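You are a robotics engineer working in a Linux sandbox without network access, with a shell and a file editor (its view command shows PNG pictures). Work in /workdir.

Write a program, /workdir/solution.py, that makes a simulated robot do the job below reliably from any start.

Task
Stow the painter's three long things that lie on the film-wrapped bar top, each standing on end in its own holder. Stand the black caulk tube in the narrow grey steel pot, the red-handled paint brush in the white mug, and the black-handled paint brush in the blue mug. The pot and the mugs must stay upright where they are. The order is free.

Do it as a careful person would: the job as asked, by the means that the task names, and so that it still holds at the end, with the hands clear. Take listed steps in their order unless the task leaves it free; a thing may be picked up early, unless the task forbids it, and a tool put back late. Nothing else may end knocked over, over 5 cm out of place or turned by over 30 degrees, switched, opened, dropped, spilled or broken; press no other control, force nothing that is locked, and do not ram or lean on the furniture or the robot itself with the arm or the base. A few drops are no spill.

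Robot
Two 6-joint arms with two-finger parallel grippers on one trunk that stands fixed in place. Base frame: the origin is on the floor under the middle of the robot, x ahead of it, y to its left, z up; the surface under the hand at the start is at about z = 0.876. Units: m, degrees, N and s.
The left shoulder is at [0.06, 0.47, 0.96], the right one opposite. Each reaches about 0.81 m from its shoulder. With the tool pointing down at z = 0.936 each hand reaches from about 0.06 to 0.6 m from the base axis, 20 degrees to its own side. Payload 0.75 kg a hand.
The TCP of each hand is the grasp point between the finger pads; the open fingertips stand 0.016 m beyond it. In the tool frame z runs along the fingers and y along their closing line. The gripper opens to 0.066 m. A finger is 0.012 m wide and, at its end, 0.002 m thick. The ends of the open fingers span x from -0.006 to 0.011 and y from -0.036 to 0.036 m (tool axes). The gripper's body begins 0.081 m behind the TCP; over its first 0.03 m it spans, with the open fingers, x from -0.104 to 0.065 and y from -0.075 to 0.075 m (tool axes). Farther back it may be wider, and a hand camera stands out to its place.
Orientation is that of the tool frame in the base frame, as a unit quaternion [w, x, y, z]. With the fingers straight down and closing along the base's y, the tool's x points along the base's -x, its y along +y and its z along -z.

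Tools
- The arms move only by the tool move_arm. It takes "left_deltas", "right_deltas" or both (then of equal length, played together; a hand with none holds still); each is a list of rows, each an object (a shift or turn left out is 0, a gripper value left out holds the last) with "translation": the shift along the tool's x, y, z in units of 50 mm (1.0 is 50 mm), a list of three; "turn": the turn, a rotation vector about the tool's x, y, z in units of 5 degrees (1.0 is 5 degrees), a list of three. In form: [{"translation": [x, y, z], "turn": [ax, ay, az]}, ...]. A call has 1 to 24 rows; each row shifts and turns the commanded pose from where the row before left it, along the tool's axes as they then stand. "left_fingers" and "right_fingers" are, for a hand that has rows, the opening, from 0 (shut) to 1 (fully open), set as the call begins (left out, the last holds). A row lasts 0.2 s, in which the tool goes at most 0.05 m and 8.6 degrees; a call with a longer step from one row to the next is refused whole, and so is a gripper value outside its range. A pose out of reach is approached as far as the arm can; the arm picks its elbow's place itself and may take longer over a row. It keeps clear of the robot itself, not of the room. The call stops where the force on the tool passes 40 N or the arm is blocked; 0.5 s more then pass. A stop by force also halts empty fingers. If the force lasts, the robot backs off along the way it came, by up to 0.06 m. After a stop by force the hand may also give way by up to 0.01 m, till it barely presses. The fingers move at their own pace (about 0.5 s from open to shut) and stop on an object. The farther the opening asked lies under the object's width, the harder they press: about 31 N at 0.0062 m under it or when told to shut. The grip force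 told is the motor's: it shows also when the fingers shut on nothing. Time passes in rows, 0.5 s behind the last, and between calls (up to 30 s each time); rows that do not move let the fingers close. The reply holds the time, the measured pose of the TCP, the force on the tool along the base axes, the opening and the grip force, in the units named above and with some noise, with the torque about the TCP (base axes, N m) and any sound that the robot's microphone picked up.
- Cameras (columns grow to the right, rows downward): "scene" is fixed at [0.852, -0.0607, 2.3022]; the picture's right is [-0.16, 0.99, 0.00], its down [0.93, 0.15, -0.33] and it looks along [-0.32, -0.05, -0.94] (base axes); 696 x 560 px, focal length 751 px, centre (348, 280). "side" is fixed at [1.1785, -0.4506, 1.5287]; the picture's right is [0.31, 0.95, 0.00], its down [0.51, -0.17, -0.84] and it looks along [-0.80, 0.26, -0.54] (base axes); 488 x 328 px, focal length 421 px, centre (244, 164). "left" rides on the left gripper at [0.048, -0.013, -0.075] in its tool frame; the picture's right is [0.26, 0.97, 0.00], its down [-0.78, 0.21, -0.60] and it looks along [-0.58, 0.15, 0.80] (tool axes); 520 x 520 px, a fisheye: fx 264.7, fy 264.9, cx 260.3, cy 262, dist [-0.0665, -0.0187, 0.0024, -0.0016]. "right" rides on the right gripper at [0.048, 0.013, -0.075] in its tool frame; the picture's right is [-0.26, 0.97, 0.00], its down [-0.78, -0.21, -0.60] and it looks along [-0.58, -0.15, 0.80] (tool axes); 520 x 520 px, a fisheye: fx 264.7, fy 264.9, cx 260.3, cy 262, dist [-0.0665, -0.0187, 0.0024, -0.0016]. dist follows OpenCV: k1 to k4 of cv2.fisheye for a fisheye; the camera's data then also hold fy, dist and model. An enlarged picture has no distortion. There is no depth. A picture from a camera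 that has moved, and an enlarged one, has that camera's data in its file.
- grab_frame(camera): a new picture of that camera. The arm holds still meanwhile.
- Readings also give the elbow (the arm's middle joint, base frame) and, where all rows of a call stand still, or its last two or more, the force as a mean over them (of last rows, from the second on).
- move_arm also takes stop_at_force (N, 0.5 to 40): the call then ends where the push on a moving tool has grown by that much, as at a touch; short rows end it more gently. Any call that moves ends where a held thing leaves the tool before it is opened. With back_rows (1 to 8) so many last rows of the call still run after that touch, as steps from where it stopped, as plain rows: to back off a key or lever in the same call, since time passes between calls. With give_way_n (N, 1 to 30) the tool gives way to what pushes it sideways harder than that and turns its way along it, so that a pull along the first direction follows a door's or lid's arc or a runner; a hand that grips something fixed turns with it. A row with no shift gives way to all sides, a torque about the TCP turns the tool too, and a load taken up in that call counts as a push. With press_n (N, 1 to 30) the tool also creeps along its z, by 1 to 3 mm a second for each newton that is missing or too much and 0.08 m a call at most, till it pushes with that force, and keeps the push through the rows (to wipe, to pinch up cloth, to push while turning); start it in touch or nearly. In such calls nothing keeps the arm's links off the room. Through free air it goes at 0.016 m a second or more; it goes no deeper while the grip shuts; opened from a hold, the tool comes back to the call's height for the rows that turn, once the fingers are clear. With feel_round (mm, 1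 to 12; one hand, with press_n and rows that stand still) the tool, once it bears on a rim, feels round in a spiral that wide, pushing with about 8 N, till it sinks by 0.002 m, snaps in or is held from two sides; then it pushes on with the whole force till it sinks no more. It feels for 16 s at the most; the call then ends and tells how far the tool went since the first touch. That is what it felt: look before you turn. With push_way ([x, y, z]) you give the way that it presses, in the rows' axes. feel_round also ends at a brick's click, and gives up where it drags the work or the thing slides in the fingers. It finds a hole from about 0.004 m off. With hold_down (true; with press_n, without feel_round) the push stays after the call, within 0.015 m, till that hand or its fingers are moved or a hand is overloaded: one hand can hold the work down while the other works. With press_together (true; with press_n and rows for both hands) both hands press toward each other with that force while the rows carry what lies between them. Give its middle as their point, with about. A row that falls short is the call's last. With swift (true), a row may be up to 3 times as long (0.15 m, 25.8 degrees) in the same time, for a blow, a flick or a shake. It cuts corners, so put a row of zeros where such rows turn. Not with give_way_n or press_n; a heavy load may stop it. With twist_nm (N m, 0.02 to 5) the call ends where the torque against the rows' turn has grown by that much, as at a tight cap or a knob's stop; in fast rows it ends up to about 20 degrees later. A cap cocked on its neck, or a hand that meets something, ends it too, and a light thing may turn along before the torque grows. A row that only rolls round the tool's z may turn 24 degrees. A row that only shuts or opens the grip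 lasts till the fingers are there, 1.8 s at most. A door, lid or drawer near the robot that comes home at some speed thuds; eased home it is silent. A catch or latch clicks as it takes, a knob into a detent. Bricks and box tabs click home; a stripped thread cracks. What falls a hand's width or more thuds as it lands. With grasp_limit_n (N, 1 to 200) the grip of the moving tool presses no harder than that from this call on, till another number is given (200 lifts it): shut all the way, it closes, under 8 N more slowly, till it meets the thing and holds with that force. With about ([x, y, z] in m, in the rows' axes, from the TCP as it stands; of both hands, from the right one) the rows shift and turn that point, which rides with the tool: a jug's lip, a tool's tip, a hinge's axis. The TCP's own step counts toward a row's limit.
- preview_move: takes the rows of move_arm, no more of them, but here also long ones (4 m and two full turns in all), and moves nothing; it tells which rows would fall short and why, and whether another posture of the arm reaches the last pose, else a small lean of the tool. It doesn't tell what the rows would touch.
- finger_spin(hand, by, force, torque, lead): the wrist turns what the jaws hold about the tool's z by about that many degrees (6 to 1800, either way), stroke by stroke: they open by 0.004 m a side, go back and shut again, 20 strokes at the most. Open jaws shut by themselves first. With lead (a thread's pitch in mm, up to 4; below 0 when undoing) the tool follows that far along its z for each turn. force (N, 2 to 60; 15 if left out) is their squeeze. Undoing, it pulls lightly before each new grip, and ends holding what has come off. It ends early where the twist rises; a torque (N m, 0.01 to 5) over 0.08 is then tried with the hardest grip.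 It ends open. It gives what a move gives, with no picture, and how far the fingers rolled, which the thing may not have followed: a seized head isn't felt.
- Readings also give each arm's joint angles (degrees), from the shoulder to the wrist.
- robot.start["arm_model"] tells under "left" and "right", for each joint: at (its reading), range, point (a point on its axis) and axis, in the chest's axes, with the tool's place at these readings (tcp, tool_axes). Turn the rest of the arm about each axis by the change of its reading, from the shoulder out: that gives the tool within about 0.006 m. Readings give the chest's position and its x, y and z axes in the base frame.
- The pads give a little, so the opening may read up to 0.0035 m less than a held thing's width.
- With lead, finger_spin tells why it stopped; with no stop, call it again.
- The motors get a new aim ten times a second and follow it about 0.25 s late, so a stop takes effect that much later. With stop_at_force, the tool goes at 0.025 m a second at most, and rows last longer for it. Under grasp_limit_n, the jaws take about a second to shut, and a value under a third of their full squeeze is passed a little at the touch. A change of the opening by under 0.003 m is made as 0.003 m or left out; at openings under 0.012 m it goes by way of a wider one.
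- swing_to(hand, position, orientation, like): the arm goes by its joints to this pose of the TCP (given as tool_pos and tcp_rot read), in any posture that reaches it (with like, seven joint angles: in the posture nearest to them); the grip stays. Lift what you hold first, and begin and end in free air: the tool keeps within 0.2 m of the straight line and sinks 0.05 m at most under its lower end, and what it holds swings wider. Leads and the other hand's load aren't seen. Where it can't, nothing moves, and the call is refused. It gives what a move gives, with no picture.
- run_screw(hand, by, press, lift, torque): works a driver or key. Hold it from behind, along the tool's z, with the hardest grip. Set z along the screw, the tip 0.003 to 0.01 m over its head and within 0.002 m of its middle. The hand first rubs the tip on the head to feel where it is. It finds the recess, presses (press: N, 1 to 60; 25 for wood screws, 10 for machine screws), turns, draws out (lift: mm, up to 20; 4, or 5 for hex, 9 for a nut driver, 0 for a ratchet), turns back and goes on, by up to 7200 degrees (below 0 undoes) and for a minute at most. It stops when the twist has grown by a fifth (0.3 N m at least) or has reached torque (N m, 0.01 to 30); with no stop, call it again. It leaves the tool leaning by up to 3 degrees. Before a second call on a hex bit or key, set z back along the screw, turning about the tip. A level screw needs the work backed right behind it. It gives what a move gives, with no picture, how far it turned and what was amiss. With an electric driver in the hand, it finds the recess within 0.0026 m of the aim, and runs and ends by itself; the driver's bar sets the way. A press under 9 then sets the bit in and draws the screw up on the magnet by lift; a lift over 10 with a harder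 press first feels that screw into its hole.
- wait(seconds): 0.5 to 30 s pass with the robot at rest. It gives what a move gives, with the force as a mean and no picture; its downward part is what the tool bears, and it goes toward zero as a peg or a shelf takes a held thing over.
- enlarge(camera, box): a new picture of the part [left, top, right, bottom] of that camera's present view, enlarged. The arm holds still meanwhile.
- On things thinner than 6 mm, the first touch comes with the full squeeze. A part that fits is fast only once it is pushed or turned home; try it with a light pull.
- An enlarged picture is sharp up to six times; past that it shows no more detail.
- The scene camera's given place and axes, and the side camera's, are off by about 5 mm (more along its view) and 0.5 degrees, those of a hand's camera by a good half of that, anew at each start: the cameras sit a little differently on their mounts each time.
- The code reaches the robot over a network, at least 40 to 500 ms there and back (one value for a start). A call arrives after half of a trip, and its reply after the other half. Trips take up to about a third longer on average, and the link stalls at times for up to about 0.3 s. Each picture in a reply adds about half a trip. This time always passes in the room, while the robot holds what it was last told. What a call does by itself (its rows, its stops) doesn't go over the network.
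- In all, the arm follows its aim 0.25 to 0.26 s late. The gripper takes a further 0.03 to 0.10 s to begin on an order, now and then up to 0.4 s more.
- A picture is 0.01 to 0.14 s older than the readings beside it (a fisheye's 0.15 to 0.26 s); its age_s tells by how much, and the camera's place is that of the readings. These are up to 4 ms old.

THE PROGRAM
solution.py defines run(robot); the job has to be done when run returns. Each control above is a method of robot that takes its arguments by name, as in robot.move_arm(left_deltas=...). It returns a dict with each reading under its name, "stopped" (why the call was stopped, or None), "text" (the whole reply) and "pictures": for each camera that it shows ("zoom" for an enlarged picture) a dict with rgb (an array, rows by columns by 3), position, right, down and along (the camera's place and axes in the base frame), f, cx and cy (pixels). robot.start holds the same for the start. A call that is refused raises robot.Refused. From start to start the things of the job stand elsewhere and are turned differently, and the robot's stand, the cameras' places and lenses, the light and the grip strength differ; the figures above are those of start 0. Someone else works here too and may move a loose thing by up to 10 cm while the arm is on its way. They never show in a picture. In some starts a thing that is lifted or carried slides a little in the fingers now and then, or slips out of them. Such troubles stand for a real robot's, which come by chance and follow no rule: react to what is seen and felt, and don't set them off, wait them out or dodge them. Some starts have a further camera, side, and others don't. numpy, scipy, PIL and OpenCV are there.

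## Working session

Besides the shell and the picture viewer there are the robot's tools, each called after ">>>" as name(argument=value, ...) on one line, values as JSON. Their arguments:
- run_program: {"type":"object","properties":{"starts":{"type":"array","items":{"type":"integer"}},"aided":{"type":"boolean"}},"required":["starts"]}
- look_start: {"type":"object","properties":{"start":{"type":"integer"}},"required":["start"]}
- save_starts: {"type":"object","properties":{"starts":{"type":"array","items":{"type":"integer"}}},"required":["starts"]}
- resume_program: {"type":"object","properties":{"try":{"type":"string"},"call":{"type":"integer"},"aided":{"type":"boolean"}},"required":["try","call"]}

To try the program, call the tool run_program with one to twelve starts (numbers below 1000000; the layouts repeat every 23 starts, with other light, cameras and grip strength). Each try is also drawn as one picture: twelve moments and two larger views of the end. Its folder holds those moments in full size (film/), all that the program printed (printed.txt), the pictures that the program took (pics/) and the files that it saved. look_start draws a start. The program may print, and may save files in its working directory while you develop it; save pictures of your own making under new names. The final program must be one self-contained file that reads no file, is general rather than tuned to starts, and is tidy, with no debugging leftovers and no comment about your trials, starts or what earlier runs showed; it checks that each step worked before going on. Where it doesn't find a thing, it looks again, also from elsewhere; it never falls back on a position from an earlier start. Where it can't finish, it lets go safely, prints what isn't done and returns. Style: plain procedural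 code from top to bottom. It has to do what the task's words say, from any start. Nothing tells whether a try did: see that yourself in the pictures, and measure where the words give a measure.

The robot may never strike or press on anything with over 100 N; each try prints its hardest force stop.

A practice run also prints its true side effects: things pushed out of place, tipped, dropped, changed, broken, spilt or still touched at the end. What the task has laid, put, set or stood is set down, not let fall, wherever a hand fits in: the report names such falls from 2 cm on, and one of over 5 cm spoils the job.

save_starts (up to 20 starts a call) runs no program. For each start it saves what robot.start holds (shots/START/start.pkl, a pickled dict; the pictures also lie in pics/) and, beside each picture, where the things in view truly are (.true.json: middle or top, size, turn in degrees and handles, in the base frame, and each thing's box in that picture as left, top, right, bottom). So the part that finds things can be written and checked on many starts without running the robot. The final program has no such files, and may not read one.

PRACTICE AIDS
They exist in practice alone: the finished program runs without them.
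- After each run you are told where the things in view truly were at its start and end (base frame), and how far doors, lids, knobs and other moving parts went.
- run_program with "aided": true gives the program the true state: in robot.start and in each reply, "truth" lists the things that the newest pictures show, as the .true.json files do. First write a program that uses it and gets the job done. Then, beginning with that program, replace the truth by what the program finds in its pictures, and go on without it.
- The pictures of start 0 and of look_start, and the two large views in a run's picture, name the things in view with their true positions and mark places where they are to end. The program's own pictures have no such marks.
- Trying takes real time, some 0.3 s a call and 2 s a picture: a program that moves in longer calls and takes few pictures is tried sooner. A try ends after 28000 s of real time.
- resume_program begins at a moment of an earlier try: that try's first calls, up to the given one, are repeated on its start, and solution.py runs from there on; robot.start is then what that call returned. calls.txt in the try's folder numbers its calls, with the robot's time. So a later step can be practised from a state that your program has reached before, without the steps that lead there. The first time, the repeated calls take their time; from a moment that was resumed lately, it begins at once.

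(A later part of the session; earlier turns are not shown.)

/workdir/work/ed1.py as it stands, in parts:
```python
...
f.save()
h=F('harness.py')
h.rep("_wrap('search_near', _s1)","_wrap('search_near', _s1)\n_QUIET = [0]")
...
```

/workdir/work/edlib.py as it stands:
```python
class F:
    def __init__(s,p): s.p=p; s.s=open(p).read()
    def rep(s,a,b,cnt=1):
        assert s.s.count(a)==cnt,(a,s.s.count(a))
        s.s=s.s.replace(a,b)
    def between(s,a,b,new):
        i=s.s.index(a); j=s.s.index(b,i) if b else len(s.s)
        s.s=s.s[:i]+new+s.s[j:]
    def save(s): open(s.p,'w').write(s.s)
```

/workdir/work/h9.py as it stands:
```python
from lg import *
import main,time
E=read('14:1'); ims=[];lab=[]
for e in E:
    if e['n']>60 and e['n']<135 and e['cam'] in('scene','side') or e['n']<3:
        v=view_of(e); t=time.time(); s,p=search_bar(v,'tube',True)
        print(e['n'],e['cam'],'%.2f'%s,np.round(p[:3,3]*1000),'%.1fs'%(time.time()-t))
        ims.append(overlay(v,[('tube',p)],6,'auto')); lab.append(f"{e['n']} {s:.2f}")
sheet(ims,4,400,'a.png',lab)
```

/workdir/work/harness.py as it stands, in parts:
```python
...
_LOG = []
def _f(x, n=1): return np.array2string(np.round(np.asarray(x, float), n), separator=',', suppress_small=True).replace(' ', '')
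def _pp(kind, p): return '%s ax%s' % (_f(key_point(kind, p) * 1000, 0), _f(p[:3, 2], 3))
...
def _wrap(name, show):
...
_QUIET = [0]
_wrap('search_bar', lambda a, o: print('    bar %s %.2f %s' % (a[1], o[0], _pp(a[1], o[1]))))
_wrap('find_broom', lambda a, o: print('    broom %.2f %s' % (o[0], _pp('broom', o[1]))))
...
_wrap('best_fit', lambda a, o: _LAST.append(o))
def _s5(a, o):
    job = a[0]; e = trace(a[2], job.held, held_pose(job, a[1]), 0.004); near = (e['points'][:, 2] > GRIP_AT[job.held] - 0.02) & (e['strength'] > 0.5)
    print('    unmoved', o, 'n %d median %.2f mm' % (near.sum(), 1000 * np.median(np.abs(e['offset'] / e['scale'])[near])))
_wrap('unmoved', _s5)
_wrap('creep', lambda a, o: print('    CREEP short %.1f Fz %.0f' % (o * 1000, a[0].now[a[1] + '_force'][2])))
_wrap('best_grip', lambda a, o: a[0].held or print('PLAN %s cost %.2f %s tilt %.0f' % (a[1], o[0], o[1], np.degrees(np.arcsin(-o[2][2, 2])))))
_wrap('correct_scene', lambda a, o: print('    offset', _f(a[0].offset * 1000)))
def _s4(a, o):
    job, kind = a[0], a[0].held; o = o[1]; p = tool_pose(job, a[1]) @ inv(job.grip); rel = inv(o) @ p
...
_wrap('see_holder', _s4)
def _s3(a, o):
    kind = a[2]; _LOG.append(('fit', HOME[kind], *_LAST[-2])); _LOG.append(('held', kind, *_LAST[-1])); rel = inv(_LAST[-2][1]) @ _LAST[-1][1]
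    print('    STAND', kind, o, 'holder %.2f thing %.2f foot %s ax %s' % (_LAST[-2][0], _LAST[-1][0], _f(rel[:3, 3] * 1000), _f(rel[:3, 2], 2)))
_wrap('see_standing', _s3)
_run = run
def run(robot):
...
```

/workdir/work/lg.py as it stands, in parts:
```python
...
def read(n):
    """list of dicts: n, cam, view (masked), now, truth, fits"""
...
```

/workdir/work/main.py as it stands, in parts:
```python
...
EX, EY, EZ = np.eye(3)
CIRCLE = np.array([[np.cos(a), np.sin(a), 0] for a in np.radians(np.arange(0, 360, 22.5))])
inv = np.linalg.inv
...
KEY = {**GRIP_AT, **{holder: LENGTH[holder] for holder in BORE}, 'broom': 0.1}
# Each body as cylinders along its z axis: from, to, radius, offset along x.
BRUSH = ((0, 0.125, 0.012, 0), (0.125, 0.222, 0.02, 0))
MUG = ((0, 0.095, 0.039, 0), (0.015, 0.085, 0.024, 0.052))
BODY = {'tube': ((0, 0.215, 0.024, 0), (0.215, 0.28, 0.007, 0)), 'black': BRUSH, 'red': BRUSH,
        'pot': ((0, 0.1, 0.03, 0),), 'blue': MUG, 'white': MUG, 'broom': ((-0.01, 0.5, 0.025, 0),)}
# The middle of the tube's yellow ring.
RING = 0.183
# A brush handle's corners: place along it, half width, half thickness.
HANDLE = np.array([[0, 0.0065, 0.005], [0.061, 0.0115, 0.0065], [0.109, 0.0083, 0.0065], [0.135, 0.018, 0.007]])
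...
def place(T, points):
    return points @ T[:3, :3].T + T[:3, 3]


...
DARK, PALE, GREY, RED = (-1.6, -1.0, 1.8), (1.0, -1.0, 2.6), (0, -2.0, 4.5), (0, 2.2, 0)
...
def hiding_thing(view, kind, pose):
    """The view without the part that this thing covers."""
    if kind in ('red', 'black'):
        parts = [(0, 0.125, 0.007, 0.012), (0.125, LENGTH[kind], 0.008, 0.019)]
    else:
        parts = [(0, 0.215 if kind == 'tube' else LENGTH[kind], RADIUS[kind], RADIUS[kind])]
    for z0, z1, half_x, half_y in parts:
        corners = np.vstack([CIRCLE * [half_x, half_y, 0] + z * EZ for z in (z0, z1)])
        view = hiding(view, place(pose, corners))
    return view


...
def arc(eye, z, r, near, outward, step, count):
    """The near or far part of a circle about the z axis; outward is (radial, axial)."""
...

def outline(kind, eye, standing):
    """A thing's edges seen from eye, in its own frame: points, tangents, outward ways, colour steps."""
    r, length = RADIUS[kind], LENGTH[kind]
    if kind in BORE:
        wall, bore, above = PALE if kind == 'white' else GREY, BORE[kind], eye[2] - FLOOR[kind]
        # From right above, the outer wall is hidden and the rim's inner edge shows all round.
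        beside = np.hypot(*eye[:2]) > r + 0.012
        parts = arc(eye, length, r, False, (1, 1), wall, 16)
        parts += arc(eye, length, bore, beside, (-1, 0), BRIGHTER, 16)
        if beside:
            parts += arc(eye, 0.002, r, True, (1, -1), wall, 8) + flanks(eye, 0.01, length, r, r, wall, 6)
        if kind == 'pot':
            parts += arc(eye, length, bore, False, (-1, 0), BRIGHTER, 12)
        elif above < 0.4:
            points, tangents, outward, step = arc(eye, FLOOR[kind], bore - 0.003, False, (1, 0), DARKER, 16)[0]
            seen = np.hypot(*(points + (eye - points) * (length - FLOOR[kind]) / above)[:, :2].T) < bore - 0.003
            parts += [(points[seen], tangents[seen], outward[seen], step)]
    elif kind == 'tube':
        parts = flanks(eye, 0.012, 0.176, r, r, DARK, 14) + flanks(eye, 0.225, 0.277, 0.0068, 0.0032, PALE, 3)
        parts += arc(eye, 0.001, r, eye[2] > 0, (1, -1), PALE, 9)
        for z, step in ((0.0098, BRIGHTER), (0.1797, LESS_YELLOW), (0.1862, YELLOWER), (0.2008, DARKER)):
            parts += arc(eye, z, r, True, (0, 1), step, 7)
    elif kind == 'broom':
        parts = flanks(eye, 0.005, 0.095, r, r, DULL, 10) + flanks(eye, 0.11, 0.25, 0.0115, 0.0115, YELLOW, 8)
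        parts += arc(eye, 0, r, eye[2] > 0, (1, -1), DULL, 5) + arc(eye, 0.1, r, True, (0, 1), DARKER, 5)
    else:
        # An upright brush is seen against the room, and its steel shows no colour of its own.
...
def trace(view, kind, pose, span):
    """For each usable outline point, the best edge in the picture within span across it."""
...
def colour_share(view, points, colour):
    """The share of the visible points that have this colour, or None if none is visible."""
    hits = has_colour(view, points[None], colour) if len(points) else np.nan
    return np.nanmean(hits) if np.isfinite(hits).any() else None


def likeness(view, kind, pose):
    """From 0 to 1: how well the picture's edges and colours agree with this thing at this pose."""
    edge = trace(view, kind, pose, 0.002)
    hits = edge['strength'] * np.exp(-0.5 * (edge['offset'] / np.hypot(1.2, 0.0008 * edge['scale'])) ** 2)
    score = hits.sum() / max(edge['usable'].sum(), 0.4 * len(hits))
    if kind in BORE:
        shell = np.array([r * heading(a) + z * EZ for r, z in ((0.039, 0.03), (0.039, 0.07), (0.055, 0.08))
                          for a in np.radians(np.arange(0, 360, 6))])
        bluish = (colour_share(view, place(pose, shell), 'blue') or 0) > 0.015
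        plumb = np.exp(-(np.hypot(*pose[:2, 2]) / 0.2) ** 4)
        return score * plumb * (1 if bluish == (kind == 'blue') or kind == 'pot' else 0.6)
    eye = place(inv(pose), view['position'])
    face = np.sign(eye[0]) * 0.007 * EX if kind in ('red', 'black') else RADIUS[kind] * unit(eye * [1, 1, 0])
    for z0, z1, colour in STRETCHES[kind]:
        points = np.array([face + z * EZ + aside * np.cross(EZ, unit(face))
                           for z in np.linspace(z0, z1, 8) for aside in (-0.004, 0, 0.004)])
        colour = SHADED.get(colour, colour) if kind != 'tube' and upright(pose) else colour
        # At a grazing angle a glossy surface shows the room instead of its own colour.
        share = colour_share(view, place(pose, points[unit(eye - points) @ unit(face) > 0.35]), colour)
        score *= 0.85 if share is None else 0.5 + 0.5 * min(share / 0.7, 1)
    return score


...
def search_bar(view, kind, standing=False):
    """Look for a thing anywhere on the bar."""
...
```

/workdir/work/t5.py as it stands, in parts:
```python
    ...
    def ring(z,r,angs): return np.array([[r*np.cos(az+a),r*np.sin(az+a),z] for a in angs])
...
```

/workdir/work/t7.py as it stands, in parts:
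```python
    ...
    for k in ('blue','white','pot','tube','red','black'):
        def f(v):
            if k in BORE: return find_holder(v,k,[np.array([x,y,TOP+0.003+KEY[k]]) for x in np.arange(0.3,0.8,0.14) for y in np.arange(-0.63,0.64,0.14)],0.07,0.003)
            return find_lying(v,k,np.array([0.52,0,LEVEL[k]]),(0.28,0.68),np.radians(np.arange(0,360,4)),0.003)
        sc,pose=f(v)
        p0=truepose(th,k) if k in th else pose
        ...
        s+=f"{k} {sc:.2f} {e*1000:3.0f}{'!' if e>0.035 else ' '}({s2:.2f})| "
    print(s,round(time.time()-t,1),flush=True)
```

View /workdir/work/a.png

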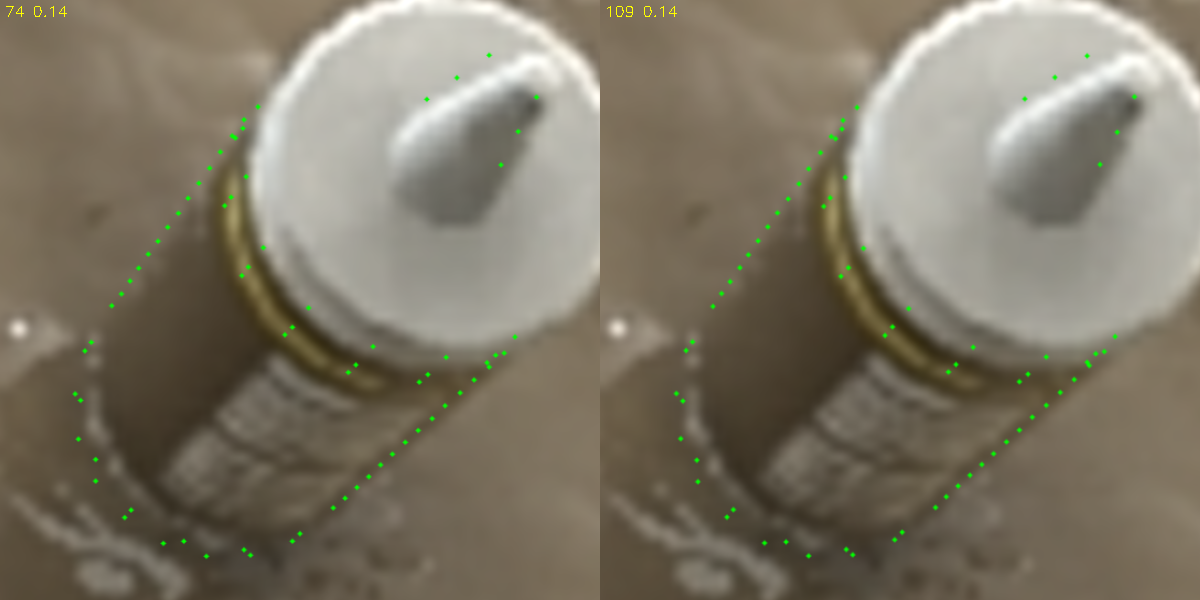

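```bash
cd /workdir/work; cat > e8.py <<'EOF'
from edlib import F
f=F('main.py')
f.rep("""def outline(kind, eye, standing):""","""def end_on(kind, eye):
    \"\"\"Whether this is the tube, seen so steeply from its nozzle's end that only its pale shoulder stands out.\"\"\"
    return kind == 'tube' and eye[2] - SHOULDER > 2 * np.hypot(*eye[:2])


def outline(kind, eye, standing):""")
f.rep("""    elif kind == 'tube':
        parts = flanks""","""    elif end_on(kind, eye):
        parts = arc(eye, SHOULDER, r, False, (1, 1), PALE, 18) + arc(eye, 0.2008, r, True, (1, -1), PALE, 12)
    elif kind == 'tube':
        parts = flanks""")
f.rep("""    eye = place(inv(pose), view['position'])
    face = np.sign""","""    eye = place(inv(pose), view['position'])
    if end_on(kind, eye):
        return score * (colour_share(view, place(pose, 0.016 * CIRCLE + SHOULDER * EZ), 'pale') or 0)
    face = np.sign""")
f.rep("""# The middle of the tube's yellow ring.
RING = 0.183
""","")
f.rep("""# Each body as cylinders""","""# The middle of the tube's yellow ring, and the end of its barrel.
RING, SHOULDER = 0.183, 0.215
# Each body as cylinders""")
f.rep("((0, 0.215, 0.024, 0), (0.215, 0.28, 0.007, 0))","((0, SHOULDER, 0.024, 0), (SHOULDER, 0.28, 0.007, 0))")
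f.rep("[(0, 0.215 if kind == 'tube'","[(0, SHOULDER if kind == 'tube'")
f.save()
f=F('t7.py')
f.between("        def f(v):","        sc,pose=f(v)","        f=lambda v: search_bar(v,k)\n")
f.rep("    print(s,round","    s+='standing %.2f'%search_bar(v,'tube',True)[0]\n    print(s,round")
f.save()
EOF
python3 e8.py; OMP_NUM_THREADS=1 python3 h9.py; (OMP_NUM_THREADS=1 python3 t7.py scene 0 20 > p0.txt 2>&1 &  OMP_NUM_THREADS=1 python3 t7.py scene 20 40 > p1.txt 2>&1; wait); cat p0.txt p1.txt
```

```text
74 scene 0.93 [ 491. -296.  881.] 0.3s
79 scene 0.93 [ 491. -296.  881.] 0.3s
82 scene 0.93 [ 491. -296.  881.] 0.3s
109 scene 0.93 [ 491. -296.  881.] 0.3s
110 side 0.80 [ 496. -287.  877.] 0.3s
132 scene 0.93 [ 491. -296.  881.] 0.3s
 0 blue 0.78   4 (0.49)| white 0.89   4 (0.52)| pot 0.85   5 (0.39)| tube 0.79   6 (0.29)| red 0.92   5 (0.18)| black 0.70   4 (0.25)| standing 0.51 9.1
 1 blue 0.79  11 (0.41)| white 0.76   6 (0.39)| pot 0.73  10 (0.45)| tube 0.61  13 (0.23)| red 0.86   9 (0.16)| black 0.63  10 (0.36)| standing 0.45 9.0
 2 blue 0.76   4 (0.44)| white 0.81   5 (0.39)| pot 0.81   6 (0.44)| tube 0.72   8 (0.29)| red 0.92   5 (0.15)| black 0.69   5 (0.44)| standing 0.38 9.6
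 3 blue 0.75  16 (0.46)| white 0.79  16 (0.43)| pot 0.85  16 (0.34)| tube 0.74  18 (0.26)| red 0.90  19 (0.15)| black 0.71  19 (0.41)| standing 0.32 10.3
 4 blue 0.81  11 (0.44)| white 0.75   7 (0.39)| pot 0.68   6 (0.48)| tube 0.64   8 (0.27)| red 0.87  10 (0.11)| black 0.64  11 (0.27)| standing 0.39 9.7
 5 blue 0.81   5 (0.47)| white 0.83   5 (0.38)| pot 0.81   7 (0.42)| tube 0.70   6 (0.28)| red 0.92   6 (0.15)| black 0.69   5 (0.30)| standing 0.28 9.2
 6 blue 0.81  18 (0.42)| white 0.78   0 (0.41)| pot 0.73  16 (0.40)| tube 0.68  24 (0.30)| red 0.88  23 (0.25)| black 0.67  22 (0.40)| standing 0.35 9.3
 7 blue 0.80  10 (0.43)| white 0.79   0 (0.42)| pot 0.77   6 (0.40)| tube 0.73  11 (0.20)| red 0.90  11 (0.21)| black 0.70  10 (0.47)| standing 0.31 9.2
 8 blue 0.72   3 (0.40)| white 0.79   0 (0.39)| pot 0.76   7 (0.33)| tube 0.75   8 (0.25)| red 0.89   7 (0.15)| black 0.70   5 (0.43)| standing 0.34 9.6
 9 blue 0.79  11 (0.49)| white 0.85   8 (0.44)| pot 0.84  12 (0.40)| tube 0.72  13 (0.14)| red 0.89  15 (0.18)| black 0.72  10 (0.27)| standing 0.46 9.4
10 blue 0.79  10 (0.47)| white 0.81  10 (0.40)| pot 0.78  10 (0.35)| tube 0.78   9 (0.38)| red 0.90   9 (0.15)| black 0.74  10 (0.43)| standing 0.35 9.0
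11 blue 0.79   9 (0.46)| white 0.83  10 (0.37)| pot 0.78  12 (0.38)| tube 0.72  11 (0.27)| red 0.34  11 (0.15)| black 0.68   9 (0.35)| standing 0.29 8.8
12 blue 0.79  16 (0.44)| white 0.78  12 (0.38)| pot 0.75  12 (0.41)| tube 0.72  14 (0.27)| red 0.91  15 (0.13)| black 0.66  15 (0.39)| standing 0.50 8.6
13 blue 0.74   5 (0.46)| white 0.85   4 (0.40)| pot 0.82   0 (0.34)| tube 0.74   3 (0.41)| red 0.90  10 (0.14)| black 0.70   2 (0.34)| standing 0.38 9.4
14 blue 0.82  13 (0.43)| white 0.79   0 (0.39)| pot 0.76  11 (0.41)| tube 0.66  13 (0.27)| red 0.87  11 (0.15)| black 0.65  11 (0.41)| standing 0.46 8.8
15 blue 0.85   7 (0.48)| white 0.78   6 (0.49)| pot 0.83   5 (0.43)| tube 0.78   3 (0.24)| red 0.91   7 (0.14)| black 0.69   6 (0.37)| standing 0.17 8.8
16 blue 0.75   6 (0.42)| white 0.81  12 (0.49)| pot 0.75   5 (0.34)| tube 0.73   9 (0.27)| red 0.86  16 (0.15)| black 0.72  10 (0.44)| standing 0.38 9.0
17 blue 0.74  15 (0.46)| white 0.82  18 (0.41)| pot 0.79  17 (0.41)| tube 0.70  18 (0.25)| red 0.90  20 (0.14)| black 0.69  16 (0.36)| standing 0.34 8.5
18 blue 0.74  20 (0.41)| white 0.81  25 (0.46)| pot 0.78  24 (0.40)| tube 0.77  24 (0.45)| red 0.91  25 (0.15)| black 0.73  21 (0.44)| standing 0.50 8.4
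19 blue 0.78  10 (0.39)| white 0.76   9 (0.33)| pot 0.61   9 (0.33)| tube 0.67  12 (0.27)| red 0.88  12 (0.25)| black 0.64  12 (0.37)| standing 0.36 8.5
20 blue 0.82  20 (0.39)| white 0.73  18 (0.40)| pot 0.72  17 (0.35)| tube 0.63  18 (0.47)| red 0.68  19 (0.27)| black 0.43 498!(0.43)| standing 0.59 9.0
21 blue 0.75  27 (0.42)| white 0.71  27 (0.40)| pot 0.79  18 (0.45)| tube 0.72  23 (0.33)| red 0.90  27 (0.14)| black 0.71  26 (0.46)| standing 0.36 9.0
22 blue 0.73  14 (0.41)| white 0.73  12 (0.43)| pot 0.89   0 (0.43)| tube 0.80  10 (0.22)| red 0.91  17 (0.16)| black 0.73  14 (0.40)| standing 0.32 9.6
23 blue 0.78  12 (0.47)| white 0.81   0 (0.35)| pot 0.78   0 (0.38)| tube 0.62  14 (0.27)| red 0.89  13 (0.20)| black 0.68  12 (0.29)| standing 0.37 10.2
24 blue 0.76   6 (0.41)| white 0.77   0 (0.40)| pot 0.72   7 (0.41)| tube 0.72   8 (0.32)| red 0.90   5 (0.21)| black 0.70   5 (0.38)| standing 0.52 9.3
25 blue 0.79  13 (0.46)| white 0.84  12 (0.37)| pot 0.74  13 (0.40)| tube 0.70  16 (0.30)| red 0.90  17 (0.16)| black 0.68  17 (0.39)| standing 0.42 9.2
26 blue 0.66   7 (0.50)| white 0.87   9 (0.51)| pot 0.82  11 (0.43)| tube 0.78  10 (0.25)| red 0.93  11 (0.15)| black 0.72  10 (0.35)| standing 0.37 9.3
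27 blue 0.78   2 (0.51)| white 0.89   6 (0.45)| pot 0.83   6 (0.36)| tube 0.77   6 (0.21)| red 0.92   7 (0.16)| black 0.73   4 (0.40)| standing 0.40 9.4
28 blue 0.81  13 (0.46)| white 0.80  14 (0.44)| pot 0.79  13 (0.39)| tube 0.68  13 (0.26)| red 0.89  15 (0.14)| black 0.66  14 (0.37)| standing 0.42 9.5
29 blue 0.76   6 (0.46)| white 0.82   0 (0.40)| pot 0.87   9 (0.41)| tube 0.78  10 (0.25)| red 0.90  10 (0.15)| black 0.70   9 (0.32)| standing 0.33 9.7
30 blue 0.82   7 (0.41)| white 0.77   3 (0.38)| pot 0.75  10 (0.41)| tube 0.67   7 (0.28)| red 0.56   5 (0.14)| black 0.52   9 (0.40)| standing 0.46 9.2
31 blue 0.84   3 (0.49)| white 0.82   0 (0.58)| pot 0.87   4 (0.36)| tube 0.70   4 (0.17)| red 0.88   5 (0.14)| black 0.62   6 (0.30)| standing 0.15 8.9
32 blue 0.78  25 (0.45)| white 0.78  29 (0.39)| pot 0.84  17 (0.43)| tube 0.72  23 (0.26)| red 0.89  26 (0.16)| black 0.73  24 (0.27)| standing 0.32 8.4
33 blue 0.81   8 (0.39)| white 0.76   5 (0.35)| pot 0.73   5 (0.37)| tube 0.68   5 (0.28)| red 0.90   6 (0.15)| black 0.71   5 (0.40)| standing 0.43 9.2
34 blue 0.83  11 (0.39)| white 0.77  12 (0.41)| pot 0.72  15 (0.34)| tube 0.63  13 (0.28)| red 0.32  12 (0.14)| black 0.65  11 (0.37)| standing 0.36 9.2
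35 blue 0.77   6 (0.53)| white 0.89   6 (0.49)| pot 0.85  11 (0.49)| tube 0.73  10 (0.17)| red 0.89   8 (0.16)| black 0.69   7 (0.17)| standing 0.64 9.0
36 blue 0.75   7 (0.48)| white 0.81  11 (0.50)| pot 0.85  12 (0.36)| tube 0.73  12 (0.18)| red 0.90  11 (0.15)| black 0.71   8 (0.46)| standing 0.22 8.7
37 blue 0.79   9 (0.46)| white 0.81   8 (0.38)| pot 0.81  12 (0.43)| tube 0.67  11 (0.25)| red 0.92   8 (0.13)| black 0.69   9 (0.35)| standing 0.36 8.3
38 blue 0.82  11 (0.47)| white 0.79   6 (0.41)| pot 0.69  10 (0.45)| tube 0.73  10 (0.18)| red 0.91  13 (0.19)| black 0.71  10 (0.40)| standing 0.31 8.6
39 blue 0.78   8 (0.46)| white 0.78  12 (0.44)| pot 0.82   9 (0.34)| tube 0.75  10 (0.29)| red 0.68  16 (0.14)| black 0.70   9 (0.43)| standing 0.47 8.7
```

```bash
cd /workdir/work; cat > e9.py <<'EOF'
from edlib import F
f=F('main.py')
f.rep("        return score * (colour_share(view, place(pose, 0.016","        return score ** 2 * (colour_share(view, place(pose, 0.016")
f.save()
f=F('harness.py')
f.between("def _s5(a, o):","_wrap('creep'",'''def _s5(a, o):
    e = trace(a[0], a[1], a[2], 0.004); near = (e['points'][:, 2] > a[3][0]) & (e['points'][:, 2] < a[3][1]) & (e['strength'] > 0.5)
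    print('    in_place', a[3], o, 'n %d median %.2f mm' % (near.sum(), 1000 * np.median(np.abs(e['offset'] / e['scale'])[near]) if near.any() else 0))
_wrap('in_place', _s5)
_wrap('find_ring', lambda a, o: print('    ring %.2f' % o[0], end=''))
_wrap('find_foot', lambda a, o: print('    foot %.2f' % o[0], end=''))
_wrap('ease', lambda a, o: print('    EASE z %.1f Fz %.0f' % (a[0].now[a[1] + '_tool_pos'][2] * 1000, a[0].now[a[1] + '_force'][2])))
''')
f.rep("print('    CREEP short %.1f Fz %.0f' % (o * 1000, a[0].now[a[1] + '_force'][2]))","print('    CREEP short %.1f Fz %.0f z %.1f' % (o * 1000, a[0].now[a[1] + '_force'][2], a[0].now[a[1] + '_tool_pos'][2] * 1000))")
f.between("def _s3(a, o):","_run = run",'''def _s3(a, o):
    kind = a[1]; _LOG.append(('held', kind, *o)); rel = inv(a[2]) @ o[1]
    print('    STAND', kind, 'thing %.2f foot %s lean %.0f' % (o[0], _f(rel[:3, 3] * 1000), np.degrees(np.arccos(rel[2, 2]))))
_wrap('find_standing', _s3)
''')
f.rep("print('    bar %s %.2f %s' % (a[1], o[0], _pp(a[1], o[1])))","print('    bar %s %.2f %s' % (a[1], o[0], _pp(a[1], o[1])))")
f.rep("_wrap('best_grip', lambda a, o: a[0].held or","_wrap('best_grip', lambda a, o: a[0].held or")
f.save()
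EOF
python3 e9.py; python3 -m pyflakes main.py 2>/dev/null; cat main.py harness.py > ../solution.py; python3 -c "import ast;ast.parse(open('../solution.py').read())"
```

```text
(no output)
```

>>> run_program(starts=[101,102,103,104], aided=true)

```text
start 101: the program ran to its end; ended at 761 s after 571 calls; force stops 3, the hardest at 40 N; side effects: none; picture: runs/018_start101/film.png
truly, at the start (base frame, m): latex caulk tube middle [0.59, -0.191, 0.903], turned 90.0 degrees; stick pot top [0.606, -0.4, 0.88], turned 100.0 degrees; sash brush middle [0.542, 0.199, 0.895], turned 180.0 degrees; mug top [0.478, 0.395, 0.883], turned 128.0 degrees; paint brush middle [0.513, 0.025, 0.895], turned 95.0 degrees; mug top [0.7, 0.11, 0.892], turned 0.0 degrees; mug middle [0.467, 0.409, 0.923], turned 128.0 degrees; stirrer pot middle [0.606, -0.4, 0.926], turned 100.0 degrees
truly, at the end (base frame, m): latex caulk tube middle [0.607, -0.4, 1.02], turned -58.0 degrees; stick pot top [0.606, -0.4, 0.88], turned 100.0 degrees; sash brush middle [0.5, 0.417, 0.993], turned 46.0 degrees; mug top [0.478, 0.395, 0.883], turned 128.0 degrees; paint brush middle [0.508, 0.168, 0.895], turned 116.0 degrees; mug top [0.7, 0.11, 0.892], turned 0.0 degrees; mug middle [0.467, 0.409, 0.923], turned 128.0 degrees
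SIGHT 0.68 holder [679.,92.,990.] ax[-0.048,0.1,0.994] foot in holder [-7.9,1.5,101.4] ax [-0.12,-0.016,0.993]
    in_place (0.129, 0.2) True n 19 median 0.31 mm
    in_place (-0.001, 0.06) False n 0 median 0.00 mm
    CREEP short 0.4 Fz -4 z 1176.1
Setback: the black-handled brush did not go into the blue mug.
  #535 picture scene
  #538 picture left
    held black True 0.73/0.73 tcp in thing [4.3,1.3,151.6] tilt 10.0 side 0.2 foot [685.8,109.7,1022.6] ax [-0.157,0.021,0.987]
  #539 picture scene
    near blue 0.79 [681.,90.,993.] ax[-0.037,0.081,0.996]
    SIGHT 0.71 holder [681.,90.,990.] ax[-0.05,0.1,0.994] foot in holder [6.4,16.6,128.7] ax [-0.107,-0.079,0.991]
    CREEP short -12.3 Fz -0 z 1145.1
  #542 picture left
    SIGHT 0.66 holder [678.,92.,990.] ax[-0.05,0.1,0.994] foot in holder [-5.8,-0.1,102.7] ax [-0.134,-0.014,0.991]
    in_place (0.129, 0.2) True n 19 median 0.30 mm
    in_place (-0.001, 0.06) False n 1 median 1.12 mm
    CREEP short -0.8 Fz -8 z 1177.2
Setback: the black-handled brush did not go into the blue mug.
  #547 picture scene
  #550 picture left
    held black True 0.74/0.74 tcp in thing [4.2,1.1,151.5] tilt 9.5 side 0.1 foot [682.9,110.5,1022.9] ax [-0.148,0.014,0.989]
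  #551 picture scene
    near blue 0.78 [681.,90.,993.] ax[-0.037,0.082,0.996]
    SIGHT 0.71 holder [681.,90.,990.] ax[-0.051,0.1,0.994] foot in holder [3.7,17.5,129.2] ax [-0.098,-0.086,0.991]
    CREEP short -11.0 Fz -0 z 1146.2
  #554 picture left
    SIGHT 0.65 holder [678.,92.,990.] ax[-0.05,0.1,0.994] foot in holder [-5.8,-0.4,104.] ax [-0.133,-0.009,0.991]
    in_place (0.129, 0.2) True n 19 median 0.36 mm
    in_place (-0.001, 0.06) False n 1 median 0.53 mm
    CREEP short 0.5 Fz -7 z 1175.6
Setback: the black-handled brush did not go into the blue mug.
    CREEP short 28.7 Fz 18 z 904.7
    EASE z 904.8 Fz 0
  #567 t753 left rows 4 {'left_fingers': 1} pos [486.,201.7,905.9] F [-6.,2.,5.] w 0.0655  
  #571 picture scene
    bar tube 0.11 [735.,687.,903.] ax[0.402,0.916,-0.01]
    bar red 0.32 [496.,367.,892.] ax[0.217,-0.975,0.046]
    bar black 0.77 [488.,202.,892.] ax[-0.425,0.904,-0.057]
Done: the caulk tube in the steel pot.
NOT done: the black-handled brush in the blue mug.
Done: the red-handled brush in the white mug.
END latex caulk tube [0.607, -0.4, 1.02] tilt 0 [0.88, 1.16]
END sash brush [0.5, 0.417, 0.993] tilt 78 [0.883, 1.104]
END paint brush [0.508, 0.168, 0.895] tilt 0 [0.886, 0.903]
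END mug [0.467, 0.409, 0.923] tilt 0 [0.876, 0.971]

start 102: the program ran to its end; ended at 395 s after 219 calls; force stops 0; side effects: none; picture: runs/018_start102/film.png
truly, at the start (base frame, m): latex caulk tube middle [0.49, -0.141, 0.903], turned 90.0 degrees; stick pot top [0.648, -0.337, 0.88], turned -10.0 degrees; sash brush middle [0.442, 0.25, 0.895], turned 180.0 degrees; mug top [0.49, 0.407, 0.883], turned 0.0 degrees; paint brush middle [0.41, 0.099, 0.895], turned -77.0 degrees; mug top [0.6, 0.16, 0.892], turned 0.0 degrees; mug middle [0.617, 0.16, 0.933], turned 0.0 degrees; mug middle [0.508, 0.407, 0.923], turned 0.0 degrees
truly, at the end (base frame, m): latex caulk tube middle [0.649, -0.339, 1.02], turned -48.0 degrees; stick pot top [0.648, -0.338, 0.88], turned -10.0 degrees; sash brush middle [0.464, 0.39, 0.983], turned -149.0 degrees; mug top [0.49, 0.407, 0.883], turned 0.0 degrees; paint brush middle [0.628, 0.162, 0.992], turned 2.0 degrees; mug top [0.6, 0.16, 0.892], turned 0.0 degrees
09]
  #152 picture left
    near red 0.51 [402.,253.,895.] ax[-0.998,0.056,-0.]
    offset [-6.7,7.3,0.]
    CREEP short 4.0 Fz 17 z 902.5
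    EASE z 902.6 Fz 10
  #159 t253 left rows 4 {'left_fingers': 0} pos [399.,252.3,902.5] F [-2.,-2.,8.] w 0.0372  
  #162 picture scene
  #166 picture left
    held red True 0.80/0.80 tcp in thing [7.9,-0.6,153.5] tilt 15.5 side 1.0 foot [497.8,414.2,1022.2] ax [0.132,0.066,0.989]
  #167 picture scene
    near white 0.81 [487.,416.,981.] ax[0.025,-0.025,0.999]
    SIGHT 0.48 holder [487.,417.,981.] ax[0.039,-0.02,0.999] foot in holder [8.9,-1.8,137.1] ax [0.094,0.086,0.992]
    CREEP short -0.9 Fz 6 z 1151.7
  #172 picture left
    SIGHT 0.42 holder [488.,416.,981.] ax[0.039,-0.02,0.999] foot in holder [9.9,5.5,114.1] ax [0.132,0.084,0.988]
    in_place (0.129, 0.2) True n 19 median 0.19 mm
    in_place (-0.001, 0.06) True n 15 median 0.63 mm
    CREEP short -1.9 Fz 3 z 1100.7
  #178 picture left
    SIGHT 0.47 holder [490.,414.,980.] ax[0.039,-0.02,0.999] foot in holder [10.,7.9,63.1] ax [0.134,0.082,0.988]
    in_place (0.129, 0.2) True n 19 median 0.32 mm
    CREEP short 10.0 Fz 13 z 1040.1
    EASE z 1040.1 Fz 2
  #189 t292 left rows 4 {'left_fingers': 1} pos [517.1,426.7,1037.9] F [1.,-2.,3.] w 0.0660  
  #191 picture left
    near white 0.46 [489.,409.,980.] ax[0.01,-0.022,1.]
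    STAND red thing 0.32 foot [-3.9,-1.9,12.3] lean 19
Setback: the red-handled brush is not seen standing in the white mug.
  #193 picture scene
    bar tube 0.15 [766.,110.,903.] ax[-0.997,0.028,0.072]
    bar black 0.43 [691.,281.,892.] ax[-0.739,0.674,0.003]
    bar red 0.10 [692.,276.,892.] ax[0.883,0.47,-0.]
  #196 picture left
    near white 0.69 [489.,407.,975.] ax[-0.046,-0.005,0.999]
    STAND red thing 0.30 foot [13.3,-13.8,13.6] lean 29
  #199 picture side
    bar red 0.33 [426.,348.,892.] ax[-0.831,-0.557,-0.]
  #202 picture left
    bar red 0.35 [594.,477.,892.] ax[0.981,0.193,-0.009]
  #207 picture left
    bar red 0.17 [446.,663.,892.] ax[-0.977,0.212,0.004]
  #212 picture right
    bar red 0.10 [714.,183.,892.] ax[0.997,0.071,0.01]
  #218 picture right
    bar red 0.17 [600.,79.,892.] ax[-0.115,-0.993,-0.001]
Done: the caulk tube in the steel pot.
Done: the black-handled brush in the blue mug.
NOT done: the red-handled brush in the white mug.
END latex caulk tube [0.649, -0.339, 1.02] tilt 0 [0.88, 1.16]
END sash brush [0.464, 0.39, 0.983] tilt 120 [0.883, 1.083]
END paint brush [0.628, 0.162, 0.992] tilt 61 [0.891, 1.094]

start 103: the program ran to its end; ended at 541 s after 375 calls; force stops 2, the hardest at 40 N; side effects: none; picture: runs/018_start103/film.png
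truly, at the start (base frame, m): latex caulk tube middle [0.49, -0.191, 0.903], turned 90.0 degrees; stick pot top [0.543, -0.285, 0.88], turned 0.0 degrees; sash brush middle [0.442, 0.2, 0.895], turned 180.0 degrees; paint brush middle [0.439, 0.12, 0.895], turned -180.0 degrees; mug top [0.6, 0.11, 0.892], turned 0.0 degrees; mug middle [0.508, 0.357, 0.923], turned 0.0 degrees; stirrer pot middle [0.543, -0.285, 0.926], turned 0.0 degrees; mug middle [0.617, 0.11, 0.933], turned 0.0 degrees
truly, at the end (base frame, m): latex caulk tube middle [0.544, -0.286, 1.02], turned -52.0 degrees; stick pot top [0.543, -0.285, 0.88], turned 0.0 degrees; sash brush middle [0.489, 0.327, 0.986], turned -96.0 degrees; mug top [0.49, 0.357, 0.883], turned 0.0 degrees; paint brush middle [0.597, 0.081, 0.994], turned -91.0 degrees; mug top [0.599, 0.111, 0.892], turned 1.0 degrees; mug middle [0.508, 0.357, 0.923], turned 0.0 degrees; stirrer pot middle [0.543, -0.285, 0.926], turned 0.0 degrees
the blue mug is not where it was.
  #328 picture scene
    bar blue 0.50 [607.,124.,974.] ax[0.015,-0.003,1.]
  #330 picture left
    held black True 0.74/0.74 tcp in thing [9.,-2.2,150.8] tilt 14.2 side -0.7 foot [614.4,121.3,1020.9] ax [0.157,-0.019,0.987]
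  #331 picture scene
    bar blue 0.53 [606.,125.,974.] ax[0.002,0.017,1.]
    near blue 0.40 [587.,93.,984.] ax[0.076,0.017,0.997]
    bar blue 0.26 [583.,83.,973.] ax[0.053,-0.056,0.997]
Setback: the blue mug is not where it was.
  #332 picture scene
    bar blue 0.52 [606.,125.,974.] ax[0.002,0.017,1.]
  #334 picture left
    held black True 0.69/0.69 tcp in thing [8.9,-2.3,151.1] tilt 15.3 side -0.7 foot [619.,119.3,1019.9] ax [0.135,-0.029,0.99]
  #335 picture scene
    near blue 0.38 [584.,93.,984.] ax[0.02,-0.011,1.]
    SIGHT 0.39 holder [585.,92.,978.] ax[0.008,-0.004,1.] foot in holder [34.1,27.2,136.7] ax [0.128,-0.025,0.992]
    CREEP short -1.8 Fz 9 z 1146.8
  #339 picture left
    SIGHT 0.33 holder [585.,100.,978.] ax[0.008,-0.004,1.] foot in holder [12.,-10.3,113.3] ax [0.165,-0.04,0.986]
    in_place (0.129, 0.2) True n 20 median 0.20 mm
    in_place (-0.001, 0.06) True n 6 median 1.08 mm
    CREEP short 3.3 Fz 0 z 1102.2
  #345 picture left
    SIGHT 0.25 holder [588.,97.,978.] ax[0.008,-0.004,1.] foot in holder [9.2,1.5,68.3] ax [0.146,-0.029,0.989]
    in_place (0.129, 0.2) True n 20 median 0.23 mm
    CREEP short 10.8 Fz 19 z 1037.0
    EASE z 1035.9 Fz 5
  #363 t501 left rows 4 {'left_fingers': 1} pos [608.,94.7,1025.6] F [-2.,4.,3.] w 0.0661  
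  #366 picture left
    near blue 0.54 [595.,132.,978.] ax[0.009,0.125,0.992]
    STAND black thing 0.40 foot [-0.,2.,0.2] lean 17
Setback: the black-handled brush is not seen standing in the blue mug.
  #369 picture scene
    bar tube 0.17 [723.,91.,903.] ax[-0.003,-0.999,-0.04]
    bar red 0.12 [555.,383.,892.] ax[0.195,0.981,0.]
    bar black 0.46 [714.,306.,892.] ax[-0.729,0.684,0.022]
  #373 picture left
    near blue 0.58 [607.,142.,965.] ax[-0.02,0.105,0.994]
    STAND black thing 0.56 foot [9.3,12.1,6.7] lean 23
Done: the caulk tube in the steel pot.
Done: the black-handled brush in the blue mug.
Done: the red-handled brush in the white mug.
END latex caulk tube [0.544, -0.286, 1.02] tilt 0 [0.88, 1.16]
END sash brush [0.489, 0.327, 0.986] tilt 92 [0.879, 1.093]
END paint brush [0.597, 0.081, 0.994] tilt 92 [0.887, 1.101]
END mug [0.508, 0.357, 0.923] tilt 0 [0.876, 0.971]
END stirrer pot [0.543, -0.285, 0.926] tilt 0 [0.876, 0.976]

start 104: the program ran to its end; ended at 267 s after 187 calls; force stops 0; side effects: none; picture: runs/018_start104/film.png
truly, at the start (base frame, m): latex caulk tube middle [0.49, -0.241, 0.903], turned 90.0 degrees; stick pot top [0.543, -0.335, 0.88], turned 0.0 degrees; sash brush middle [0.442, 0.15, 0.895], turned 180.0 degrees; mug top [0.49, 0.307, 0.883], turned 0.0 degrees; paint brush middle [0.439, 0.07, 0.895], turned -180.0 degrees; mug top [0.6, 0.06, 0.892], turned 0.0 degrees; mug middle [0.508, 0.307, 0.923], turned 0.0 degrees; mug middle [0.617, 0.06, 0.933], turned 0.0 degrees
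truly, at the end (base frame, m): latex caulk tube middle [0.545, -0.334, 1.02], turned -61.0 degrees; stick pot top [0.543, -0.335, 0.88], turned 0.0 degrees; sash brush middle [0.461, 0.293, 0.983], turned -161.0 degrees; mug top [0.491, 0.303, 0.883], turned -11.0 degrees; paint brush middle [0.628, 0.053, 0.992], turned -13.0 degrees; mug top [0.6, 0.06, 0.892], turned 0.0 degrees; mug middle [0.508, 0.3, 0.923], turned -11.0 degrees
2 picture scene
    bar tube 0.27 [817.,-608.,903.] ax[-0.071,-0.984,0.166]
    bar black 0.43 [405.,152.,892.] ax[-0.972,-0.235,-0.029]
PLAN red cost 0.36 left tilt 15
  #134 picture scene
  #135 picture left
    near red 0.69 [407.,151.,892.] ax[-0.998,0.054,-0.022]
  #138 picture left
    near red 0.66 [405.,150.,893.] ax[-0.998,0.057,0.01]
  #140 picture left
    near red 0.51 [405.,150.,894.] ax[-0.998,0.058,0.005]
    offset [-4.4,-2.2,0.]
    CREEP short 5.8 Fz 15 z 903.3
    EASE z 903.3 Fz 10
  #147 t196 left rows 4 {'left_fingers': 0} pos [401.5,148.,903.2] F [-2.,2.,8.] w 0.0375  
  #150 picture scene
  #154 picture left
    held red True 0.83/0.83 tcp in thing [9.2,2.4,151.8] tilt 12.9 side -1.4 foot [495.4,305.9,1022.9] ax [0.153,0.123,0.98]
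  #155 picture scene
    near white 0.78 [487.,317.,978.] ax[0.037,-0.018,0.999]
    SIGHT 0.50 holder [486.,318.,976.] ax[0.029,-0.01,1.] foot in holder [7.7,-11.2,141.9] ax [0.125,0.133,0.983]
    CREEP short -2.1 Fz 6 z 1145.1
  #160 picture left
    SIGHT 0.45 holder [487.,316.,976.] ax[0.029,-0.01,1.] foot in holder [10.9,7.2,113.] ax [0.129,0.083,0.988]
    in_place (0.129, 0.2) True n 20 median 0.30 mm
    in_place (-0.001, 0.06) True n 15 median 1.08 mm
    CREEP short -1.9 Fz 4 z 1095.3
  #166 picture left
    SIGHT 0.48 holder [488.,314.,976.] ax[0.029,-0.01,1.] foot in holder [11.5,8.1,63.3] ax [0.126,0.08,0.989]
    in_place (0.129, 0.2) True n 20 median 0.25 mm
    CREEP short 16.9 Fz 16 z 1041.4
    EASE z 1041.5 Fz 1
  #180 t236 left rows 4 {'left_fingers': 1} pos [514.1,327.,1039.] F [-3.,5.,-0.] w 0.0660  
  #182 picture left
    near white 0.44 [487.,312.,976.] ax[0.012,-0.044,0.999]
    STAND red thing 0.32 foot [5.1,6.6,16.] lean 18
Setback: the red-handled brush is not seen standing in the white mug.
  #184 picture scene
    bar tube 0.34 [804.,-606.,903.] ax[-0.014,-0.979,0.202]
    bar black 0.23 [696.,186.,892.] ax[-0.859,0.512,0.011]
    bar red 0.10 [431.,352.,892.] ax[-0.993,-0.118,0.004]
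  #186 picture left
    near white 0.57 [487.,307.,977.] ax[-0.016,-0.056,0.998]
    STAND red thing 0.48 foot [2.5,2.8,3.1] lean 22
Done: the caulk tube in the steel pot.
Done: the black-handled brush in the blue mug.
Done: the red-handled brush in the white mug.
END latex caulk tube [0.545, -0.334, 1.02] tilt 0 [0.88, 1.16]
END sash brush [0.461, 0.293, 0.983] tilt 120 [0.883, 1.083]
END paint brush [0.628, 0.053, 0.992] tilt 61 [0.891, 1.093]
END mug [0.508, 0.3, 0.923] tilt 0 [0.876, 0.971]
```

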